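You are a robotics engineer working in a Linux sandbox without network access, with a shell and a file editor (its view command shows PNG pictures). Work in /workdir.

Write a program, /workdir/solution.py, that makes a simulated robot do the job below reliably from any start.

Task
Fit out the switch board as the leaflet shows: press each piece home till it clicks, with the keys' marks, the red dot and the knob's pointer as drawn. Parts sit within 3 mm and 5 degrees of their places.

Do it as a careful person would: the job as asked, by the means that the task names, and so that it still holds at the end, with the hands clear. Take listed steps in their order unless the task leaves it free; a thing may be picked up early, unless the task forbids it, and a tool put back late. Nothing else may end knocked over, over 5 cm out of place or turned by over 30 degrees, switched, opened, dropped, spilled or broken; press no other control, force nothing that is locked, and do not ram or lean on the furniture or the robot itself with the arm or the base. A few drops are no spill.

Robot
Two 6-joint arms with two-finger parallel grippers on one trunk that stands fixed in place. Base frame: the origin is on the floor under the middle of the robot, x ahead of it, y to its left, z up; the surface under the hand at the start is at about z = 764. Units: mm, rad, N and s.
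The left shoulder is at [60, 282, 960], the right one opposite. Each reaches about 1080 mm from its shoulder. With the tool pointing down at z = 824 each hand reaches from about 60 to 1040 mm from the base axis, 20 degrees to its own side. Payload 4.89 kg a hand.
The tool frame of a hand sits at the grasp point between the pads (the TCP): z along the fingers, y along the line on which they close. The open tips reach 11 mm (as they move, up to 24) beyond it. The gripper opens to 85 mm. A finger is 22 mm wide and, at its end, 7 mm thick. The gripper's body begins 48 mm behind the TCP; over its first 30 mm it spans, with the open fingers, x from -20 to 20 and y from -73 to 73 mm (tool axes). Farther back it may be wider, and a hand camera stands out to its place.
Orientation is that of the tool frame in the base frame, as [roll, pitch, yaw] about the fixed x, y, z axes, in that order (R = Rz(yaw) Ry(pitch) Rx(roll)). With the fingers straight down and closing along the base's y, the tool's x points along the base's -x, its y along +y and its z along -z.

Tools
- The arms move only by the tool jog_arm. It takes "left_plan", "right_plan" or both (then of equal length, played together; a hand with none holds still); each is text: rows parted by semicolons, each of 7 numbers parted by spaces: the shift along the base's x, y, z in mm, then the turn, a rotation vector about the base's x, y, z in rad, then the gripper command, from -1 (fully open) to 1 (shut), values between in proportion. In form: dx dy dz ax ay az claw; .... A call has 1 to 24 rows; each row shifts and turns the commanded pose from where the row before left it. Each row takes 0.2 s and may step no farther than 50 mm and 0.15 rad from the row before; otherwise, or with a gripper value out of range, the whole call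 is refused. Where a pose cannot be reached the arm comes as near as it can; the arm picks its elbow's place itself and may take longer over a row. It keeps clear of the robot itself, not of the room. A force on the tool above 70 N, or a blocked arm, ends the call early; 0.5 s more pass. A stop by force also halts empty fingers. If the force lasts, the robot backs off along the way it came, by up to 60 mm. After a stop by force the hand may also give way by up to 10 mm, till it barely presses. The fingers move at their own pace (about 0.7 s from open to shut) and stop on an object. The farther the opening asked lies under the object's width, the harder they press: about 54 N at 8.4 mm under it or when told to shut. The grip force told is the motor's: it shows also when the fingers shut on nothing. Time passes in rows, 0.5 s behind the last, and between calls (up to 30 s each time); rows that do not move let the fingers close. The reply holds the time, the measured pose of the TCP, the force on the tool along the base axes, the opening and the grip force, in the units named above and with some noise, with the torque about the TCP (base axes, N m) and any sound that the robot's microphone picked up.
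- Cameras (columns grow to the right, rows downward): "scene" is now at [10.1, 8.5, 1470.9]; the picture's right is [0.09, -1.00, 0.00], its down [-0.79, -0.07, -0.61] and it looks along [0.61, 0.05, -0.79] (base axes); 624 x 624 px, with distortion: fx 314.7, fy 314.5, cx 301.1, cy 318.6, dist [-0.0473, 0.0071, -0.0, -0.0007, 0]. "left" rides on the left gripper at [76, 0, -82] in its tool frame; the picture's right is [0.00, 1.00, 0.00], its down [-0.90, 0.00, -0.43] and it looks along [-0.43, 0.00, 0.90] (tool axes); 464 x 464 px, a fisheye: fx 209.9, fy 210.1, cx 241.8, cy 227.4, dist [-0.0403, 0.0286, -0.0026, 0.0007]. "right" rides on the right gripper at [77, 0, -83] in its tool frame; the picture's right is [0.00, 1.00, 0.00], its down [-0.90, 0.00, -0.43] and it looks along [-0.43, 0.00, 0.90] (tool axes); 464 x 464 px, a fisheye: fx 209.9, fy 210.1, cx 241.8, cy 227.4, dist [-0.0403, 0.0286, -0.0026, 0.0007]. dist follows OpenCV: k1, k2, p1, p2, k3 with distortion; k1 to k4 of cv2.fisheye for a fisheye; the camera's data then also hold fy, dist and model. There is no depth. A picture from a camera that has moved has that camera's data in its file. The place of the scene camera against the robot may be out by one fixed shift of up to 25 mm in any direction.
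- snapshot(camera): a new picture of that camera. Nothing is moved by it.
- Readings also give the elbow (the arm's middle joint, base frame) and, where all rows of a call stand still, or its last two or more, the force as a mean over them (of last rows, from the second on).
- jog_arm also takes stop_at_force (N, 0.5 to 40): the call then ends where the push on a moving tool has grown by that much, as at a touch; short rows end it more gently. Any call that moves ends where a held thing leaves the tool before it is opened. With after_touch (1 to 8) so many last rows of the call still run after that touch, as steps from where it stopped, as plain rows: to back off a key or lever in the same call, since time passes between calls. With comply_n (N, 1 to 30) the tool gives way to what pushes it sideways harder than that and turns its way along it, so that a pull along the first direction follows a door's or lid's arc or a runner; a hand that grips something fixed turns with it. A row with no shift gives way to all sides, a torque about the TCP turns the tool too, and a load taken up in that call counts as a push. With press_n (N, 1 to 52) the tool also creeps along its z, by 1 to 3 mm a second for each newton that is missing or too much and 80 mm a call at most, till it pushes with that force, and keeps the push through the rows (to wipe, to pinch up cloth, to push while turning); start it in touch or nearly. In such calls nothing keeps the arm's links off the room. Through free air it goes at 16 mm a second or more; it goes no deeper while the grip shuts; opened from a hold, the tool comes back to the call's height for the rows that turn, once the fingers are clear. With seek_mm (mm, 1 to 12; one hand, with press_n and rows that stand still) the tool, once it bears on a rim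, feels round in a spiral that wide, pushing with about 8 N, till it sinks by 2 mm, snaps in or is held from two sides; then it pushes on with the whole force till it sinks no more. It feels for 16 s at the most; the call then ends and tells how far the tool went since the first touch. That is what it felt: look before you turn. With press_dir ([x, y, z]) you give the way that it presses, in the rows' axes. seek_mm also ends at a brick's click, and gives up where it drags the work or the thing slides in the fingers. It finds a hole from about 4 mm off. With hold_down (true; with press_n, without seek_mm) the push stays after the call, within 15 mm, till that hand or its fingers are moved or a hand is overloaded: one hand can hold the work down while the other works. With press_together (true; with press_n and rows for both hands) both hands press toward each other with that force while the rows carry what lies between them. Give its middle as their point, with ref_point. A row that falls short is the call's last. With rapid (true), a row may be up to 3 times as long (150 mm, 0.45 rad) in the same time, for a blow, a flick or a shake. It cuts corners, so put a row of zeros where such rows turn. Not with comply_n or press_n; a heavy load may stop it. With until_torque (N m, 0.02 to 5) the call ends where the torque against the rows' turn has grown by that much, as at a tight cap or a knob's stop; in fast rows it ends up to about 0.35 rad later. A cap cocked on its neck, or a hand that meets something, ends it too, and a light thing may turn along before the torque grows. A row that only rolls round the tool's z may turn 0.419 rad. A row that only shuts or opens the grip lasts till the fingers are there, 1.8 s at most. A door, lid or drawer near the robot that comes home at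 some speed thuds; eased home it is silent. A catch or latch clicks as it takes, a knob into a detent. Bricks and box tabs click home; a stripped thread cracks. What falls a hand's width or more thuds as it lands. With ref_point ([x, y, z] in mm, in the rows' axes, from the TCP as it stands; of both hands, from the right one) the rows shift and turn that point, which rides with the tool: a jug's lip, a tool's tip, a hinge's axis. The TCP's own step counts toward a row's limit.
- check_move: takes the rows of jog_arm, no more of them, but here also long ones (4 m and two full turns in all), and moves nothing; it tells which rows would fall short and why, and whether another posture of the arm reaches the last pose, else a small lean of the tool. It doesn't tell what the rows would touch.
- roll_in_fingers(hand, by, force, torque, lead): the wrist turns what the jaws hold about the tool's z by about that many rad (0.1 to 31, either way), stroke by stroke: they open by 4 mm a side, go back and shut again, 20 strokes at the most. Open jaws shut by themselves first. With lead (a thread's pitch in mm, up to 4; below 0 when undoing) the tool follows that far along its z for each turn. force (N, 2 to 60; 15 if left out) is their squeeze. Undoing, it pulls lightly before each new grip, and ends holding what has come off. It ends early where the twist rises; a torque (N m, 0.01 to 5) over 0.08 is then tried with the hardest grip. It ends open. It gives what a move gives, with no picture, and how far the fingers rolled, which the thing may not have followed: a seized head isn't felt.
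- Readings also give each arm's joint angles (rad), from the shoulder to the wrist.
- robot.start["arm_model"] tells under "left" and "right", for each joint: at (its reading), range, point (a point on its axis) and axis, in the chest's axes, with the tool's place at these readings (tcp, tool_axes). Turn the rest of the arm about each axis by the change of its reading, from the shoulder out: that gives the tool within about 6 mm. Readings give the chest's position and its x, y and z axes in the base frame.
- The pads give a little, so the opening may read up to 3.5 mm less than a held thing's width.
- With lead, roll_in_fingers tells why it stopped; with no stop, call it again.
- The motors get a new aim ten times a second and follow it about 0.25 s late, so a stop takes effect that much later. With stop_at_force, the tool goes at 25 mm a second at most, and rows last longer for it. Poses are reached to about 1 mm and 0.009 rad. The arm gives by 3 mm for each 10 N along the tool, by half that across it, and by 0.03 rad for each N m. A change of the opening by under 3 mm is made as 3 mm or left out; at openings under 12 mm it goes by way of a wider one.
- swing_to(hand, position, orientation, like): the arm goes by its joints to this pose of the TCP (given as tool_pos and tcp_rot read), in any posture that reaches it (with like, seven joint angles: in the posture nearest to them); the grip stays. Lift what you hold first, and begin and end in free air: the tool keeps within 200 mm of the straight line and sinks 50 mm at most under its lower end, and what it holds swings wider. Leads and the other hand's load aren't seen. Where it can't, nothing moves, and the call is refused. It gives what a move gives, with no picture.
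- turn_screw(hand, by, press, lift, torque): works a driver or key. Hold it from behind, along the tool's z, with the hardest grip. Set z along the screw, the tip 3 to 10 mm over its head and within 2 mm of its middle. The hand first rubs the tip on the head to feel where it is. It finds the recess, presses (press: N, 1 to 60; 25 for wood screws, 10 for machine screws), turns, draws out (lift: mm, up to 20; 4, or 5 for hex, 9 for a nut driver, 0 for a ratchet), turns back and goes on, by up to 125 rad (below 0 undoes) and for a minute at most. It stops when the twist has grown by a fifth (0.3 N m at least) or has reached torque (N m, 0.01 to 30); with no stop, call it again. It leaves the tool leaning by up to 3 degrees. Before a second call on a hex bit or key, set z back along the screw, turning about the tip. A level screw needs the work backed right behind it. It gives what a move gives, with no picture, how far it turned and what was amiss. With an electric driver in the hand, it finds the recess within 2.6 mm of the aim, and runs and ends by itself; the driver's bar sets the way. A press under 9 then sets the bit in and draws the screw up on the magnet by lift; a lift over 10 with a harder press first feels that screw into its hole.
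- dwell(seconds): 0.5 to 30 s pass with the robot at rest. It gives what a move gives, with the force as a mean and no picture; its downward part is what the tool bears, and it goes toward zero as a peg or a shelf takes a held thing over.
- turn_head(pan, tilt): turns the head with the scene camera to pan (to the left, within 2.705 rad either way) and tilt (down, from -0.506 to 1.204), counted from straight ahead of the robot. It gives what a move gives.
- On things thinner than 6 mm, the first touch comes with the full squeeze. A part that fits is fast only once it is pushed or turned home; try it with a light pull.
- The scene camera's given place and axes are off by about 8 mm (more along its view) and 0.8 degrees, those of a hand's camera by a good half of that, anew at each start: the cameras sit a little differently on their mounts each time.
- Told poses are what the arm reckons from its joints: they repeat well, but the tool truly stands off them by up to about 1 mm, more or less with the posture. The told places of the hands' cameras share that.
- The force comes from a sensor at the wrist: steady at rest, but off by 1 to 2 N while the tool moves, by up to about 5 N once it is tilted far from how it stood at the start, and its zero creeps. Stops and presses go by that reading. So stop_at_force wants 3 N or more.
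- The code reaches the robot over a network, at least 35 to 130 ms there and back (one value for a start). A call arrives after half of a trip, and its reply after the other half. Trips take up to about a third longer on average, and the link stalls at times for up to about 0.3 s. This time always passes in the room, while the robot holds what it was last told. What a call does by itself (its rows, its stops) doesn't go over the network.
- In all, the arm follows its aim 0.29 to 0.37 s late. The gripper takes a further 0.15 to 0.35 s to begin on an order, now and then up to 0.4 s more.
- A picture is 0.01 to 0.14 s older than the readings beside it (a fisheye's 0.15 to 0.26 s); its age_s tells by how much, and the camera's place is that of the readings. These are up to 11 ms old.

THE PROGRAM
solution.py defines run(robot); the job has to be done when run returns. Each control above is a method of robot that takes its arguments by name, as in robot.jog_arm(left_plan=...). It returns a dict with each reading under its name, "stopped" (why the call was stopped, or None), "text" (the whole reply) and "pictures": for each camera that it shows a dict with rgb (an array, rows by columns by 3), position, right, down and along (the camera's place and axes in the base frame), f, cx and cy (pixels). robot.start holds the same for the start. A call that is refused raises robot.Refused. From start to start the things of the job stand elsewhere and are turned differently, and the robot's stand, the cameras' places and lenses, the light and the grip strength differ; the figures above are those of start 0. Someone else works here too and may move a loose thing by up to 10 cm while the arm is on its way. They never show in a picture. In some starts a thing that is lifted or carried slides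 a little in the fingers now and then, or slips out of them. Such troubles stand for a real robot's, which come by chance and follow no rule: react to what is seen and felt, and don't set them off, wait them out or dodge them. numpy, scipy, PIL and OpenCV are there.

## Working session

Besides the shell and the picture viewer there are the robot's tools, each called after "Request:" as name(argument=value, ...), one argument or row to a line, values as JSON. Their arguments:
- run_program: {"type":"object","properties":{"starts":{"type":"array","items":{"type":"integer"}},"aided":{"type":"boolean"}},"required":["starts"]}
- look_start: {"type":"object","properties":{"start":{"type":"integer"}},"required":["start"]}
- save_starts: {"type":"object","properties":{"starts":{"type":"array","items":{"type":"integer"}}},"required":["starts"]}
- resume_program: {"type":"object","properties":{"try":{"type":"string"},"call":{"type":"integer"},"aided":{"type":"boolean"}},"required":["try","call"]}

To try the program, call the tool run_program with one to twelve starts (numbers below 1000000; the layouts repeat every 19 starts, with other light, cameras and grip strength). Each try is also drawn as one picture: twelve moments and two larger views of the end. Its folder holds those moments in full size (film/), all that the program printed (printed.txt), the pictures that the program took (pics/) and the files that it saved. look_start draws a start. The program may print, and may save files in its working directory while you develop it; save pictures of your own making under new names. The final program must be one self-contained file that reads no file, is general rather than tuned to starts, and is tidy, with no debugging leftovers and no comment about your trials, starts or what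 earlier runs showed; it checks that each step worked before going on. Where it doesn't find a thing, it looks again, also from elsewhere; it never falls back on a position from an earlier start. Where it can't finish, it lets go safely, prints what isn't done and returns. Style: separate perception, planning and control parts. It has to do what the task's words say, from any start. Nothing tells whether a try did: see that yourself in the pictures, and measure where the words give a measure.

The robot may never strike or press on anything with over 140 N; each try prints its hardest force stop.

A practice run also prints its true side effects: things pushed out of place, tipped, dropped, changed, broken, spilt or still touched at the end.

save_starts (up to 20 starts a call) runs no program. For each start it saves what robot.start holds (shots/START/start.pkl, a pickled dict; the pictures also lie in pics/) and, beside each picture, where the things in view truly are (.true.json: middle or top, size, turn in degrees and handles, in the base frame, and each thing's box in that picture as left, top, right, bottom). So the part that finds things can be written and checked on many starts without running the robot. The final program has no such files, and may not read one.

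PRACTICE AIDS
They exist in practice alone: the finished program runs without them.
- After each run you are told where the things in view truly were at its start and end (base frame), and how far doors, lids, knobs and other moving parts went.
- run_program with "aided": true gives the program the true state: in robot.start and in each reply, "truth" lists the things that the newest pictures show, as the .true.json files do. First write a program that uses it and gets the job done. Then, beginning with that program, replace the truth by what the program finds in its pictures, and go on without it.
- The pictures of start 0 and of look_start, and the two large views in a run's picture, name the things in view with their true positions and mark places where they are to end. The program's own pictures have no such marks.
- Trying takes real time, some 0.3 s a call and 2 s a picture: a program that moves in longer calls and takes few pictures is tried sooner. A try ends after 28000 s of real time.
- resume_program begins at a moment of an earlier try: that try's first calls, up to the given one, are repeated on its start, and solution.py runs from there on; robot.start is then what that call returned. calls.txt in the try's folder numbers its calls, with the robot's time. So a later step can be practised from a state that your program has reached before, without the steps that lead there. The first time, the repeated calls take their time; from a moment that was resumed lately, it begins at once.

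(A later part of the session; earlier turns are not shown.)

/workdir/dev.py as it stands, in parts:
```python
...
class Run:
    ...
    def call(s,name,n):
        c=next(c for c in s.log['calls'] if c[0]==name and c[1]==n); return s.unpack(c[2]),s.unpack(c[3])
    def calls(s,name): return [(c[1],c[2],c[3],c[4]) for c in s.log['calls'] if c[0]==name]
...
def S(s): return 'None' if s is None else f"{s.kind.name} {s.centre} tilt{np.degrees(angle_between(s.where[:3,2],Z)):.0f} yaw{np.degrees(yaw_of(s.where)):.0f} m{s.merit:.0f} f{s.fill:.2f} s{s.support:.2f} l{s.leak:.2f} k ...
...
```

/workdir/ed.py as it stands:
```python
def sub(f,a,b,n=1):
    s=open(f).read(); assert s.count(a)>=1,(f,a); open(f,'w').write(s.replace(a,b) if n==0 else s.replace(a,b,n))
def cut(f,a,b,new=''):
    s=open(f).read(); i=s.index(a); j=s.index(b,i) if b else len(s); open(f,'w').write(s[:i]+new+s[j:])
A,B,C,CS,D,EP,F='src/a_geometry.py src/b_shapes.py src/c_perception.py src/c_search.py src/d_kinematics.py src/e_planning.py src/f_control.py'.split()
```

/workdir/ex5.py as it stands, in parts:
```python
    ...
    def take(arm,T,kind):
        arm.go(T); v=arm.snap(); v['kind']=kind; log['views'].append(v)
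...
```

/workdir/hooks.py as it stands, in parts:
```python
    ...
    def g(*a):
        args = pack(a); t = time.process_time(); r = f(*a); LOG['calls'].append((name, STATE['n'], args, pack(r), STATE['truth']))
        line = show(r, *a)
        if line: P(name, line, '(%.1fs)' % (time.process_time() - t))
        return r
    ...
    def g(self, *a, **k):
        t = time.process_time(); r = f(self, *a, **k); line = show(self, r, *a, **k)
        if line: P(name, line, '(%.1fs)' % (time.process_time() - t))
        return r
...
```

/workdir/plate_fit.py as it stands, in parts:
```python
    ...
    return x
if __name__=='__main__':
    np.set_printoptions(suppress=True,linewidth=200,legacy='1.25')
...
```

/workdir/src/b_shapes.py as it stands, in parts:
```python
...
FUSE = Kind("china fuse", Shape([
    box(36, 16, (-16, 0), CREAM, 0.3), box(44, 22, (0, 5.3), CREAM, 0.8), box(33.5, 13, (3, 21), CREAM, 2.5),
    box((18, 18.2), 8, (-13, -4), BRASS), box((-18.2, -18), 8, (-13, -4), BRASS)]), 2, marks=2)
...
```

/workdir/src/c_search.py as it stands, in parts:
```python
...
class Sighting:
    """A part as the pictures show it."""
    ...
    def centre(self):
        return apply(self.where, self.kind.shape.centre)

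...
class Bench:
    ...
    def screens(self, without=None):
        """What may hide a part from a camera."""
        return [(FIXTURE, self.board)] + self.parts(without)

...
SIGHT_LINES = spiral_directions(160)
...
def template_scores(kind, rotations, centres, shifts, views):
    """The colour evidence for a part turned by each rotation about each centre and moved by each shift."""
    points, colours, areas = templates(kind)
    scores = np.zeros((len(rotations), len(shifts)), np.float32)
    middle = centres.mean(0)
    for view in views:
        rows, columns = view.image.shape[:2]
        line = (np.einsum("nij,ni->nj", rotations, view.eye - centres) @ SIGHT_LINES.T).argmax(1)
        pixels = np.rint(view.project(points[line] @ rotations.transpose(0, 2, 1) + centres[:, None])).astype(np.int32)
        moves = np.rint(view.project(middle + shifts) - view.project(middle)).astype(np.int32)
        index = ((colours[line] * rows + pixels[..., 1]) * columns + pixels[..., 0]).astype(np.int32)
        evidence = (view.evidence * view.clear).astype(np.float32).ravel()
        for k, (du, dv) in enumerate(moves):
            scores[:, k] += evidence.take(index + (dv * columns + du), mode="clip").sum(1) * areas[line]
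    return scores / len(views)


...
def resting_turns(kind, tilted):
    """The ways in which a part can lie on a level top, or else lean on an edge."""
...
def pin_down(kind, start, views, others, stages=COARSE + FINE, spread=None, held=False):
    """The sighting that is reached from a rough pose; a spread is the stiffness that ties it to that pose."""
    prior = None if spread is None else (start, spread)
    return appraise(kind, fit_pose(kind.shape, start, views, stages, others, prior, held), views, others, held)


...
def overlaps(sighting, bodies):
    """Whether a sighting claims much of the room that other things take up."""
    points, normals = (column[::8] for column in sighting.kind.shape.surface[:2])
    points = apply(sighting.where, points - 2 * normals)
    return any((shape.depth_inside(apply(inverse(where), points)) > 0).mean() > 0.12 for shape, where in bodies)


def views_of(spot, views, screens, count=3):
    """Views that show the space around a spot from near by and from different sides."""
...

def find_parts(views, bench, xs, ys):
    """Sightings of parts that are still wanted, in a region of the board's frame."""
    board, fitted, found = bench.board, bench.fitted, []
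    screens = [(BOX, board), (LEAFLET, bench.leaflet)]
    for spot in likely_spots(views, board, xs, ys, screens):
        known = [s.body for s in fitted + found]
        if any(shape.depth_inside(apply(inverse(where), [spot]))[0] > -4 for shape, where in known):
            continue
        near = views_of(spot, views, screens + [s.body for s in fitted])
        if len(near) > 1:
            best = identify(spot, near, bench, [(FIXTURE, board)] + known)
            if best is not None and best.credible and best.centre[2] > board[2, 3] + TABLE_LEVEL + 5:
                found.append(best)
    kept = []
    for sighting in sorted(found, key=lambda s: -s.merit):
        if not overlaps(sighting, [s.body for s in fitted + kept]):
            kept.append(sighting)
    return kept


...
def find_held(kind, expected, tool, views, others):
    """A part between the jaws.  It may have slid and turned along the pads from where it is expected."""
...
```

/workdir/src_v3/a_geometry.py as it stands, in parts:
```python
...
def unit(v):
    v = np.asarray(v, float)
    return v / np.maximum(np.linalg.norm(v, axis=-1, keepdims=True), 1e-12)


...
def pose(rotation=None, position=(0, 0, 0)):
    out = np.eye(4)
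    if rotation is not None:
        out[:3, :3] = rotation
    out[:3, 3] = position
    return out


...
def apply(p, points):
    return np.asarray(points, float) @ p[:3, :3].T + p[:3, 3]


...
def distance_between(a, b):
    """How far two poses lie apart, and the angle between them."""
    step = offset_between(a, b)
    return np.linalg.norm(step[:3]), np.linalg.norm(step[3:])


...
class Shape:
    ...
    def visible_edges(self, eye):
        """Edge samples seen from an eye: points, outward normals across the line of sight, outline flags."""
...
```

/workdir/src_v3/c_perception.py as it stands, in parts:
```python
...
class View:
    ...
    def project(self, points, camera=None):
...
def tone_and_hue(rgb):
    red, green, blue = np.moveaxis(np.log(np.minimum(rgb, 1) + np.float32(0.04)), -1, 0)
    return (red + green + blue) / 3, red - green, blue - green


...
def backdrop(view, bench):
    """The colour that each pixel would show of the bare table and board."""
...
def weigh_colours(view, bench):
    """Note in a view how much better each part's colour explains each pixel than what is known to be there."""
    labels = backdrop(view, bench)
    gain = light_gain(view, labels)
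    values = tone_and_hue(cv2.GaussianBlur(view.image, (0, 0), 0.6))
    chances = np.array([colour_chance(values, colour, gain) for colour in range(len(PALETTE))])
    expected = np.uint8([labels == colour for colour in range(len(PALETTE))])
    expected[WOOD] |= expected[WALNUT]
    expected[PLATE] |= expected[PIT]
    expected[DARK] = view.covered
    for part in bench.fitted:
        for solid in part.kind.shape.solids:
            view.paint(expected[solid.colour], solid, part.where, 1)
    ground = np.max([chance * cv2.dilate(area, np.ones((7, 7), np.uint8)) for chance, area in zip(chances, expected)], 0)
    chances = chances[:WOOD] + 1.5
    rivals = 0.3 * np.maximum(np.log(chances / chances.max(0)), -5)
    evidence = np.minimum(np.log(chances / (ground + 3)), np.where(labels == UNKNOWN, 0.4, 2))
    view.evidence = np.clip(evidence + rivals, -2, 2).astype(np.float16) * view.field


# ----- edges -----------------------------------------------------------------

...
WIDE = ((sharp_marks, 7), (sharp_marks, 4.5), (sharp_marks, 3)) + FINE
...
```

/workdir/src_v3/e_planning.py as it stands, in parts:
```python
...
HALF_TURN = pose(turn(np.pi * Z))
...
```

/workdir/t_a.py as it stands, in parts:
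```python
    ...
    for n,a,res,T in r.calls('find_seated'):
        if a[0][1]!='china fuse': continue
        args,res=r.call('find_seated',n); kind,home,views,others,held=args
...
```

View /workdir/pics/a.png

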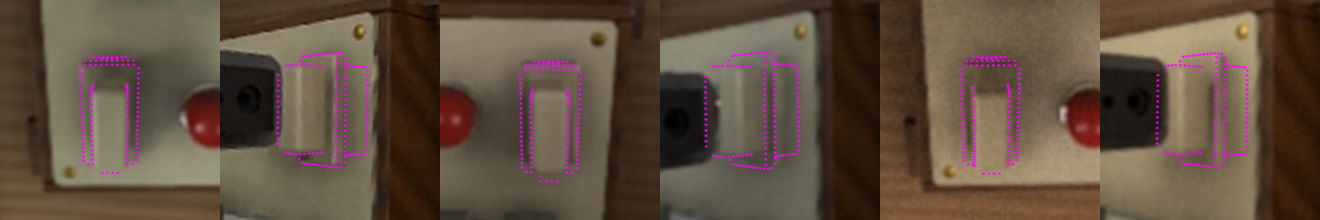

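```bash
cd /workdir && cat > t_b.py <<'E'
from dev import *
def grain(view):
    across, down = (cv2.Sobel(tone_and_hue(cv2.GaussianBlur(view.image, (0, 0), 0.8))[0], -1, k, 1 - k) / 8 for k in (1, 0))
    slope = (across + 1j * down) ** 2
    return ndimage.gaussian_filter(slope / (np.abs(slope) + EPS ** 2) * view.clear, SIG).astype(np.complex64)
@lru_cache(maxsize=None)
def outlines(kind, count=80):
    rows = []
    for line in SIGHT_LINES:
        points, along = kind.shape.visible_edges(kind.shape.centre + 200 * line)[:2]
        rows.append(np.array([points, points + along])[:, np.linspace(0, len(points) - 1, count).astype(int)])
    return np.array(rows) - kind.shape.centre
def outline_scores(kind, rotations, centres, shifts, views):
    scores, middle = np.zeros((len(rotations), len(shifts)), np.float32), centres.mean(0)
    for view in views:
        line = (np.einsum("nij,ni->nj", rotations, view.eye - centres) @ SIGHT_LINES.T).argmax(1)
        pixels, ahead = view.project(outlines(kind)[line].swapaxes(0, 1) @ rotations.transpose(0, 2, 1) + centres[:, None])
        facing = (-(unit(ahead - pixels) @ (1, -1j)) ** 2).astype(np.complex64)
        stride = (1, view.image.shape[1]); index = np.rint(pixels).astype(np.int32) @ stride
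        if not hasattr(view,'g'): view.g=grain(view)
        for k, move in enumerate(np.rint(view.project(middle + shifts) - view.project(middle)).astype(np.int32) @ stride):
            scores[:, k] += (view.g.take(index + move, mode="clip") * facing).real.mean(1)
    return scores / len(views)
EPS,SIG=0.012,2.0
def search(views,bench,step=4.0):
    board=bench.board; out=[]; turns=resting_turns(FUSE,True); kind=FUSE
    heights = -(turns[:, 2] @ (kind.shape.corners - kind.shape.centre).T).min(1)
    steps=np.arange(-15,16,3.0); shifts=np.array(list(itertools.product(steps,steps,(-4,0))))
    others=bench.screens()[:1]+[s.body for s in bench.fitted]
    for x,y in itertools.product((-66,-33,0),np.arange(-110,111,32)):
        spot=apply(board,(x,y,10)); near=views_of(spot,views,others)
        if len(near)<2: continue
        centres=np.c_[np.tile(spot[:2],(len(turns),1)),board[2,3]+heights]
        sc=outline_scores(kind,turns,centres,shifts,near)
        for k in np.argsort(-sc.max(1))[:4]:
            c=centres[k]+shifts[sc[k].argmax()]; out.append((sc[k].max(),pose(turns[k],c-turns[k]@kind.shape.centre),near))
    out=[o for o in sorted(out,key=lambda o:-o[0]) if not overlaps(Sighting(kind,o[1]),others[1:])][:12]
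    return [(sc,pin_down(kind,w,near,others,WIDE)) for sc,w,near in out]
if __name__=='__main__':
  for name,lo,hi,mx in (('016_start67',663,900,4),('016_start64',662,930,6),('016_start67',3000,4000,0),('016_start67',1690,1760,2),('017_start77',300,322,1),('017_start80',400,425,1)):
    r=Run(name)
    for n,a,res,T in [c for c in r.calls('find_parts') if lo<c[0]<hi][:mx]:
        (views,bench,xs,ys),_=r.call('find_parts',n); t=[t for t in T if t['name']=='china fuse'][0]; t0=time.time()
        R=search(views,bench); print(name,n,len(views),t['centre'],t['tilt'],'%.1fs'%(time.time()-t0))
        for sc,s in sorted(R,key=lambda x:-x[1].support)[:3]: print('    %.2f'%sc,[x[0] for x in R].index(sc),S(s))
E
python3 t_b.py
```

```text
016_start67 677 4 [694.0, 99.0, 823.0] 82 1.5s
    0.35 5 china fuse [693.054  98.196 821.954] tilt81 yaw-167 m-134 f-0.12 s0.64 l0.04 k0.24
    0.33 8 china fuse [693.051  98.202 821.956] tilt81 yaw-167 m-136 f-0.12 s0.64 l0.04 k0.24
    0.36 4 china fuse [692.296  99.427 822.233] tilt92 yaw13 m-251 f-0.31 s0.50 l0.03 k-0.12
016_start67 710 12 [694.0, 99.0, 823.0] 82 1.8s
    0.27 1 china fuse [694.055  99.628 823.671] tilt81 yaw-168 m40 f0.04 s0.63 l0.07 k0.37
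    0.26 10 china fuse [693.838  99.509 823.605] tilt80 yaw-168 m-2 f-0.00 s0.59 l0.05 k0.35
    0.27 2 china fuse [691.901  99.183 823.774] tilt81 yaw-162 m-77 f-0.10 s0.49 l0.09 k0.01
016_start67 748 18 [694.0, 99.0, 823.0] 82 1.8s
    0.29 1 china fuse [694.005 100.124 824.216] tilt81 yaw-168 m-64 f-0.06 s0.60 l0.06 k0.31
    0.27 9 china fuse [693.997 100.124 824.208] tilt81 yaw-168 m-63 f-0.06 s0.60 l0.06 k0.31
    0.28 4 china fuse [693.818  98.771 823.033] tilt85 yaw-170 m-43 f-0.05 s0.49 l0.08 k0.33
016_start67 776 12 [694.0, 99.0, 823.0] 82 1.8s
    0.26 6 china fuse [693.952  98.837 822.538] tilt82 yaw-170 m-15 f-0.02 s0.48 l0.03 k0.25
    0.28 3 china fuse [686.21  118.446 823.065] tilt30 yaw-3 m-303 f-0.64 s0.40 l0.09 k0.00
    0.29 1 china fuse [687.801 109.578 829.481] tilt25 yaw22 m-172 f-0.43 s0.37 l0.15 k0.00
016_start64 675 4 [596.0, 81.0, 823.0] 123 1.8s
    0.27 2 china fuse [595.197  63.718 830.095] tilt70 yaw180 m-87 f-0.13 s0.49 l0.25 k0.09
    0.30 1 china fuse [591.977  66.658 820.779] tilt99 yaw180 m-95 f-0.17 s0.46 l0.34 k-0.03
    0.25 9 china fuse [ 605.34  -118.371  810.926] tilt98 yaw-2 m-920 f-1.44 s0.42 l0.04 k0.00
016_start64 709 12 [596.0, 81.0, 823.0] 123 1.8s
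    0.24 9 china fuse [596.58   63.439 832.376] tilt69 yaw-180 m-263 f-0.52 s0.38 l0.17 k0.03
    0.26 3 china fuse [595.841  67.291 819.939] tilt129 yaw180 m-224 f-0.43 s0.36 l0.21 k0.01
    0.25 5 china fuse [ 574.836 -112.433  822.384] tilt63 yaw98 m-734 f-1.43 s0.30 l0.04 k0.00
016_start64 747 18 [596.0, 81.0, 823.0] 123 1.8s
    0.29 4 china fuse [ 601.568 -144.319  824.346] tilt140 yaw179 m-690 f-1.28 s0.40 l0.06 k0.00
    0.29 3 china fuse [ 599.284 -146.407  827.956] tilt33 yaw-1 m-561 f-1.31 s0.40 l0.12 k0.00
    0.29 2 china fuse [ 597.138 -142.867  832.738] tilt25 yaw-8 m-621 f-1.39 s0.38 l0.07 k0.00
016_start64 775 12 [596.0, 81.0, 823.0] 123 1.8s
    0.29 1 china fuse [598.039  69.352 825.456] tilt114 yaw-178 m-164 f-0.33 s0.37 l0.32 k-0.04
    0.28 2 china fuse [597.025  66.419 828.118] tilt94 yaw179 m-329 f-0.60 s0.36 l0.25 k0.00
    0.25 9 china fuse [597.034  66.42  828.318] tilt94 yaw179 m-325 f-0.59 s0.36 l0.25 k0.00
016_start64 813 18 [596.0, 81.0, 823.0] 123 1.9s
    0.27 6 china fuse [591.011  74.859 834.173] tilt75 yaw-13 m-266 f-0.75 s0.39 l0.13 k-0.17
    0.26 11 china fuse [591.009  74.908 834.241] tilt76 yaw-13 m-264 f-0.75 s0.39 l0.13 k-0.17
    0.27 3 china fuse [ 603.602 -105.72   819.623] tilt83 yaw1 m-806 f-1.49 s0.36 l0.01 k-0.15
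016_start64 841 12 [596.0, 81.0, 823.0] 123 1.8s
    0.29 2 china fuse [596.638  66.415 827.949] tilt100 yaw-180 m-177 f-0.33 s0.37 l0.26 k0.02
    0.26 7 china fuse [ 584.179 -153.135  824.735] tilt165 yaw179 m-791 f-1.46 s0.32 l0.03 k-0.18
    0.26 6 china fuse [ 650.254 -130.63   828.451] tilt15 yaw-0 m-596 f-1.51 s0.32 l0.02 k-0.16
016_start67 1712 18 [699.0, 100.0, 823.0] 90 1.8s
    0.29 1 china fuse [699.667 100.69  823.748] tilt90 yaw-169 m351 f0.38 s0.60 l0.11 k0.25
    0.27 4 china fuse [699.669 100.693 823.752] tilt90 yaw-169 m352 f0.38 s0.60 l0.11 k0.25
    0.27 5 china fuse [700.933 111.408 831.314] tilt5 yaw-0 m-55 f-0.08 s0.45 l0.06 k0.20
016_start67 1717 2 [699.0, 100.0, 823.0] 90 0.9s
    0.34 10 china fuse [681.199 -66.774 821.118] tilt22 yaw85 m-546 f-1.43 s0.58 l0.03 k0.00
    0.34 9 china fuse [703.23   76.413 823.183] tilt13 yaw103 m-275 f-0.87 s0.42 l0.19 k0.00
    0.33 11 china fuse [673.708 -56.107 840.027] tilt73 yaw45 m-577 f-1.57 s0.40 l0.01 k-0.17
```

```bash
cd /workdir && cat > t_c.py <<'E'
from dev import *
import dev
OFF=float(sys.argv[1]); _w=weigh_colours
def wc(view,bench):
    _w(view,bench); labels=backdrop(view,bench)
    view.evidence[CREAM]=np.minimum(view.evidence[CREAM]+OFF*((labels==PLATE)|(labels==PIT))*view.field,2)
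dev.weigh_colours=wc
for name,lo,hi,mx in (('016_start67',663,900,4),('016_start64',662,930,9),('016_start67',1690,1760,4),('017_start77',0,322,9),('017_start80',0,425,9)):
    r=Run(name)
    for n,a,res,T in [c for c in r.calls('find_parts') if lo<c[0]<hi and c[2][2][0]<-40<c[2][2][1] and c[2][3][0]<90<c[2][3][1]][:mx]:
        (views,bench,xs,ys),_=r.call('find_parts',n); t=[t for t in T if t['name']=='china fuse'][0]; t0=time.time()
        bench.loose=[]
        R=find_parts(views,bench,(max(xs[0],-110),min(xs[1],110)),(max(ys[0],-150),min(ys[1],150))); print(name,n,len(views),t['centre'],t['tilt'],'%.1fs'%(time.time()-t0),[S(s)[11:] for s in R if s.kind is FUSE])
E
for o in 0.7 1.1; do python3 t_c.py $o > o$o.txt & done; wait; cat o0.7.txt; echo; cat o1.1.txt
```

```text
Traceback (most recent call last):
  File "/workdir/t_c.py", line 10, in <module>
    for n,a,res,T in [c for c in r.calls('find_parts') if lo<c[0]<hi and c[2][2][0]<-40<c[2][2][1] and c[2][3][0]<90<c[2][3][1]][:mx]:
                                                                         ~~~~^^^
IndexError: list index out of range
Traceback (most recent call last):
  File "/workdir/t_c.py", line 10, in <module>
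    for n,a,res,T in [c for c in r.calls('find_parts') if lo<c[0]<hi and c[2][2][0]<-40<c[2][2][1] and c[2][3][0]<90<c[2][3][1]][:mx]:
                                                                         ~~~~^^^
IndexError: list index out of range
```

```bash
cd /workdir && sed -i 's/c\[2\]\[2\]\[0\]<-40<c\[2\]\[2\]\[1\] and c\[2\]\[3\]\[0\]<90<c\[2\]\[3\]\[1\]/c[2][-2][0]<-40<c[2][-2][1] and c[2][-1][0]<90<c[2][-1][1]/' t_c.py; python3 -c "
from dev import *
r=Run('016_start67'); c=r.calls('find_parts')[3]; print(len(c),type(c[1]),c[1][2:])"; sed -i 's/c\[2\]\[-/c[1][-/g' t_c.py; for o in 0.7 1.1; do python3 t_c.py $o > o$o.txt & done; wait; cat o0.7.txt; echo; cat o1.1.txt
```

```text
4 <class 'list'> [[-48.12280499406893, 101.87719500593107], [17.587354852160445, 167.58735485216044]]
016_start67 677 4 [694.0, 99.0, 823.0] 82 1.4s []
016_start67 710 12 [694.0, 99.0, 823.0] 82 0.9s ['[694.047  99.622 823.658] tilt81 yaw-168 m667 f0.61 s0.63 l0.09 k0.37']
016_start67 748 18 [694.0, 99.0, 823.0] 82 0.9s []
016_start67 776 12 [694.0, 99.0, 823.0] 82 0.8s ['[693.902  99.526 823.707] tilt81 yaw12 m651 f0.64 s0.65 l0.12 k0.36']
016_start64 675 4 [596.0, 81.0, 823.0] 123 0.9s ['[595.102  80.046 812.427] tilt90 yaw-180 m773 f1.06 s0.43 l0.13 k0.06']
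016_start64 709 12 [596.0, 81.0, 823.0] 123 1.2s ['[594.824  79.9   819.734] tilt97 yaw179 m453 f0.77 s0.39 l0.15 k-0.12']
016_start64 747 18 [596.0, 81.0, 823.0] 123 1.2s ['[595.13   81.781 824.659] tilt125 yaw-180 m421 f0.51 s0.60 l0.06 k0.11']
016_start64 775 12 [596.0, 81.0, 823.0] 123 1.1s []
016_start64 813 18 [596.0, 81.0, 823.0] 123 0.9s ['[595.029  81.704 824.386] tilt126 yaw0 m623 f0.66 s0.67 l0.08 k0.17']
016_start64 841 12 [596.0, 81.0, 823.0] 123 0.9s ['[594.296  81.239 825.129] tilt122 yaw0 m1129 f1.07 s0.65 l0.10 k0.35']
016_start64 846 2 [596.0, 81.0, 823.0] 123 0.6s ['[595.126  81.65  824.124] tilt122 yaw-0 m612 f0.67 s0.72 l0.09 k0.00']
016_start64 857 4 [596.0, 81.0, 823.0] 123 0.8s []
016_start64 870 2 [596.0, 81.0, 823.0] 123 0.5s []
016_start67 1712 18 [699.0, 100.0, 823.0] 90 0.5s ['[699.844 101.51  822.165] tilt88 yaw-169 m766 f0.86 s0.51 l0.10 k0.30']
016_start67 1717 2 [699.0, 100.0, 823.0] 90 0.3s ['[698.832 100.047 822.592] tilt90 yaw-168 m946 f0.82 s0.60 l0.07 k0.40']
016_start67 1737 4 [699.0, 100.0, 823.0] 90 0.4s ['[699.674 103.863 818.452] tilt75 yaw3 m328 f0.52 s0.39 l0.15 k-0.00']
017_start77 54 12 [723.0, 205.0, 790.0] 0 0.1s []
017_start80 54 12 [558.0, 37.0, 776.0] 105 0.1s []

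016_start67 677 4 [694.0, 99.0, 823.0] 82 1.6s ['[693.126  98.604 822.347] tilt81 yaw13 m748 f0.70 s0.67 l0.10 k0.18']
016_start67 710 12 [694.0, 99.0, 823.0] 82 1.1s ['[694.048  99.619 823.672] tilt81 yaw-168 m975 f0.92 s0.63 l0.12 k0.37']
016_start67 748 18 [694.0, 99.0, 823.0] 82 0.9s ['[694.552 100.286 822.278] tilt90 yaw-166 m597 f0.64 s0.47 l0.06 k0.32']
016_start67 776 12 [694.0, 99.0, 823.0] 82 0.9s ['[690.314  98.697 823.948] tilt82 yaw12 m736 f0.89 s0.55 l0.15 k0.22']
016_start64 675 4 [596.0, 81.0, 823.0] 123 0.9s ['[595.103  80.042 812.425] tilt90 yaw-180 m869 f1.21 s0.43 l0.14 k0.06']
016_start64 709 12 [596.0, 81.0, 823.0] 123 0.9s ['[595.758  81.101 823.967] tilt122 yaw1 m1177 f1.11 s0.64 l0.10 k0.31']
016_start64 747 18 [596.0, 81.0, 823.0] 123 1.3s ['[595.141  82.047 824.42 ] tilt124 yaw0 m623 f0.77 s0.61 l0.09 k0.10']
016_start64 775 12 [596.0, 81.0, 823.0] 123 1.1s []
016_start64 813 18 [596.0, 81.0, 823.0] 123 1.3s ['[595.03   81.71  824.386] tilt126 yaw0 m804 f0.88 s0.67 l0.10 k0.17']
016_start64 841 12 [596.0, 81.0, 823.0] 123 0.8s ['[594.285  81.242 825.139] tilt122 yaw0 m1263 f1.24 s0.65 l0.12 k0.35']
016_start64 846 2 [596.0, 81.0, 823.0] 123 0.5s ['[595.145  81.655 824.173] tilt122 yaw-0 m862 f0.92 s0.74 l0.09 k0.00']
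016_start64 857 4 [596.0, 81.0, 823.0] 123 0.8s ['[595.555  81.34  823.547] tilt121 yaw-0 m1542 f1.35 s0.66 l0.09 k0.27']
016_start64 870 2 [596.0, 81.0, 823.0] 123 0.5s ['[595.638  80.039 814.313] tilt75 yaw-1 m786 f1.12 s0.50 l0.19 k0.00']
016_start67 1712 18 [699.0, 100.0, 823.0] 90 0.5s ['[699.854 101.468 822.161] tilt88 yaw-169 m947 f1.14 s0.51 l0.17 k0.30']
016_start67 1717 2 [699.0, 100.0, 823.0] 90 0.3s ['[698.832 100.043 822.584] tilt90 yaw-168 m1271 f1.14 s0.60 l0.10 k0.40']
016_start67 1737 4 [699.0, 100.0, 823.0] 90 0.5s ['[698.746  99.467 822.353] tilt91 yaw-170 m860 f0.94 s0.63 l0.14 k0.00']
017_start77 54 12 [723.0, 205.0, 790.0] 0 0.1s []
017_start80 54 12 [558.0, 37.0, 776.0] 105 0.1s []
```

```bash
cd /workdir && cat > e1.py <<'E'
from ed import *
sub(C,'''    view.evidence = np.clip(evidence + rivals, -2, 2).astype(np.float16) * view.field
''','''    evidence = np.clip(evidence + rivals, -2, 2)
    evidence[CREAM] += 1.1 * np.isin(labels, (PLATE, PIT))     # china hardly differs from the plate
    view.evidence = np.minimum(evidence, 2).astype(np.float16) * view.field
''')
E
python3 e1.py; cat > t_c.py <<'E'
from dev import *
part=int(sys.argv[1])
for d in sorted(glob.glob('runs/01[3467]_*'))[part::2]:
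    r=Run(d[5:]); cnt=0
    for n,a,res,T in r.calls('find_parts'):
        if not(a[2][0]<40 and a[2][1]>-60 and a[3][0]<100 and a[3][1]>-100) or 6 in a[1][4]: continue
        if d[5:8]=='016' and n>660 and d[-2:]!='72': continue
        (views,bench,xs,ys),old=r.call('find_parts',n); cnt+=1
        R=find_parts(views,bench,(max(xs[0],-100),min(xs[1],100)),(max(ys[0],-140),min(ys[1],140)))
        for s in R:
            e=min([np.linalg.norm(s.centre-t['centre']) for t in T if t['name']==s.kind.name]+[99])
            if e>4: print(d[5:],n,len(views),'FALSE %.0f'%e,(s.centre-bench.board[:3,3]).round(),S(s))
    for n,a,res,T in r.calls('find_held'):
        if a[0][1]!='china fuse': continue
        args,old=r.call('find_held',n)
        if old.centre[0]<args[3][0].bench.board[0,3]-100: continue
        new=find_held(*args); print(d[5:],cnt,'held',(new.centre-old.centre).round(1),'%.1f'%np.degrees(min(distance_between(new.where,old.where)[1],distance_between(new.where@HALF_TURN,old.where)[1])),'s %.2f -> %.2f'%(old.support,new.support),flush=True)
E
for o in 0 1; do python3 t_c.py $o > o$o.txt 2>&1 & done; wait; cat o0.txt o1.txt
```

```text
013_start39 1 held [-0.   0.1 -0.1] 0.3 s 0.00 -> 0.71
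013_start41 2 held [ 0.   0.1 -0. ] 0.2 s 0.00 -> 0.67
013_start43 1 held [ 0.  0. -0.] 0.1 s 0.00 -> 0.55
013_start46 2 held [0. 0. 0.] 0.0 s 0.00 -> 0.65
014_start44 1 held [0. 0. 0.] 0.0 s 0.00 -> 0.57
014_start50 1 held [-0.  -0.1 -0.1] 0.3 s 0.00 -> 0.62
014_start52 2 held [ 0.  0. -0.] 0.0 s 0.00 -> 0.59
014_start54 2 held [ 0.   0.1 -0.1] 0.8 s 0.00 -> 0.73
014_start56 2 held [0. 0. 0.] 0.0 s 0.00 -> 0.60
016_start64 101 2 FALSE 5 [27. 74. 17.] piano switch [669.549  43.511 828.882] tilt65 yaw177 m1128 f1.59 s0.49 l0.02 k0.00
016_start64 7 held [0. 0. 0.] 0.0 s 0.00 -> 0.49
016_start72 8 held [-0. -0.  0.] 0.3 s 0.00 -> 0.62
017_start77 1 held [0. 0. 0.] 0.0 s 0.00 -> 0.69
017_start79 2 held [-0.  0. -0.] 0.1 s 0.00 -> 0.65
017_start81 1 held [-0. -0.  0.] 0.1 s 0.00 -> 0.68
017_start83 1 held [0. 0. 0.] 0.0 s 0.00 -> 0.63
017_start85 3 held [-0. -0. -0.] 0.1 s 0.00 -> 0.53
013_start40 2 held [0. 0. 0.] 0.0 s 0.00 -> 0.57
013_start42 1 held [0.  0.1 0.3] 0.4 s 0.00 -> 0.47
013_start44 7 held [0. 0. 0.] 0.0 s 0.00 -> 0.62
013_start47 2 held [ 0. -0. -0.] 0.0 s 0.00 -> 0.48
014_start48 2 held [ 0. -0. -0.] 0.2 s 0.00 -> 0.59
014_start51 2 held [0. 0. 0.] 0.0 s 0.00 -> 0.65
014_start53 2 held [-0.1  0.5 -0.5] 2.7 s 0.00 -> 0.62
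014_start55 4 held [ 0.  0. -0.] 0.0 s 0.00 -> 0.58
014_start57 2 held [-0.2  0.1  0.2] 0.7 s 0.00 -> 0.43
016_start67 375 4 FALSE 99 [-9. 93.  0.] china fuse [733.405 113.153 811.873] tilt72 yaw167 m288 f0.79 s0.48 l0.21 k0.00
017_start76 2 held [-0.  0. -0.] 0.2 s 0.00 -> 0.55
017_start78 2 held [0. 0. 0.] 0.1 s 0.00 -> 0.45
017_start80 2 held [ 0. -0. -0.] 0.2 s 0.00 -> 0.47
017_start82 1 held [0. 0. 0.] 0.0 s 0.00 -> 0.57
017_start84 2 held [0. 0. 0.] 0.0 s 0.00 -> 0.72
```

```bash
cd /workdir && ls && cat build.sh && cat t_c.py
```

```text
build.sh
calib.pkl
camlib.py
colours.pkl
dev.py
e1.py
ed.py
ex1.py
ex2.py
ex3.py
ex4.py
ex5.py
ex6.py
ex7.py
ex8.py
fitlib.py
found19.pkl
found21.pkl
found22.pkl
found23.pkl
found26.pkl
found27.pkl
found30.pkl
found32.pkl
found35.pkl
found36.pkl
hook_drag.py
hook_drop.py
hooks.py
lib0.py
lib1.py
o0.7.txt
o0.txt
o1.1.txt
o1.txt
o2.txt
parts_fit.py
pics
plate_fit.py
runs
shots
show_truth.py
snaps.py
solution.py
src
src_v1
src_v2
src_v3
start0
sumry.py
t_a.py
t_b.py
t_c.py
t_calib.py
t_col.py
t_dims.py
t_find.py
t_label.py
t_mc.py
t_palette.py
t_plan.py
t_plot.py
t_x.py
#!/bin/sh
# ./build.sh [dev]
cd /workdir; cat src/[a-f]*.py > solution.py
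[ "$1" = dev ] && cat hooks.py $2 >> solution.py
python3 -c "import ast;ast.parse(open('solution.py').read())"; wc -l solution.py
from dev import *
part=int(sys.argv[1])
for d in sorted(glob.glob('runs/01[3467]_*'))[part::2]:
    r=Run(d[5:]); cnt=0
    for n,a,res,T in r.calls('find_parts'):
        if not(a[2][0]<40 and a[2][1]>-60 and a[3][0]<100 and a[3][1]>-100) or 6 in a[1][4]: continue
        if d[5:8]=='016' and n>660 and d[-2:]!='72': continue
        (views,bench,xs,ys),old=r.call('find_parts',n); cnt+=1
        R=find_parts(views,bench,(max(xs[0],-100),min(xs[1],100)),(max(ys[0],-140),min(ys[1],140)))
        for s in R:
            e=min([np.linalg.norm(s.centre-t['centre']) for t in T if t['name']==s.kind.name]+[99])
            if e>4: print(d[5:],n,len(views),'FALSE %.0f'%e,(s.centre-bench.board[:3,3]).round(),S(s))
    for n,a,res,T in r.calls('find_held'):
        if a[0][1]!='china fuse': continue
        args,old=r.call('find_held',n)
        if old.centre[0]<args[3][0].bench.board[0,3]-100: continue
        new=find_held(*args); print(d[5:],cnt,'held',(new.centre-old.centre).round(1),'%.1f'%np.degrees(min(distance_between(new.where,old.where)[1],distance_between(new.where@HALF_TURN,old.where)[1])),'s %.2f -> %.2f'%(old.support,new.support),flush=True)
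```

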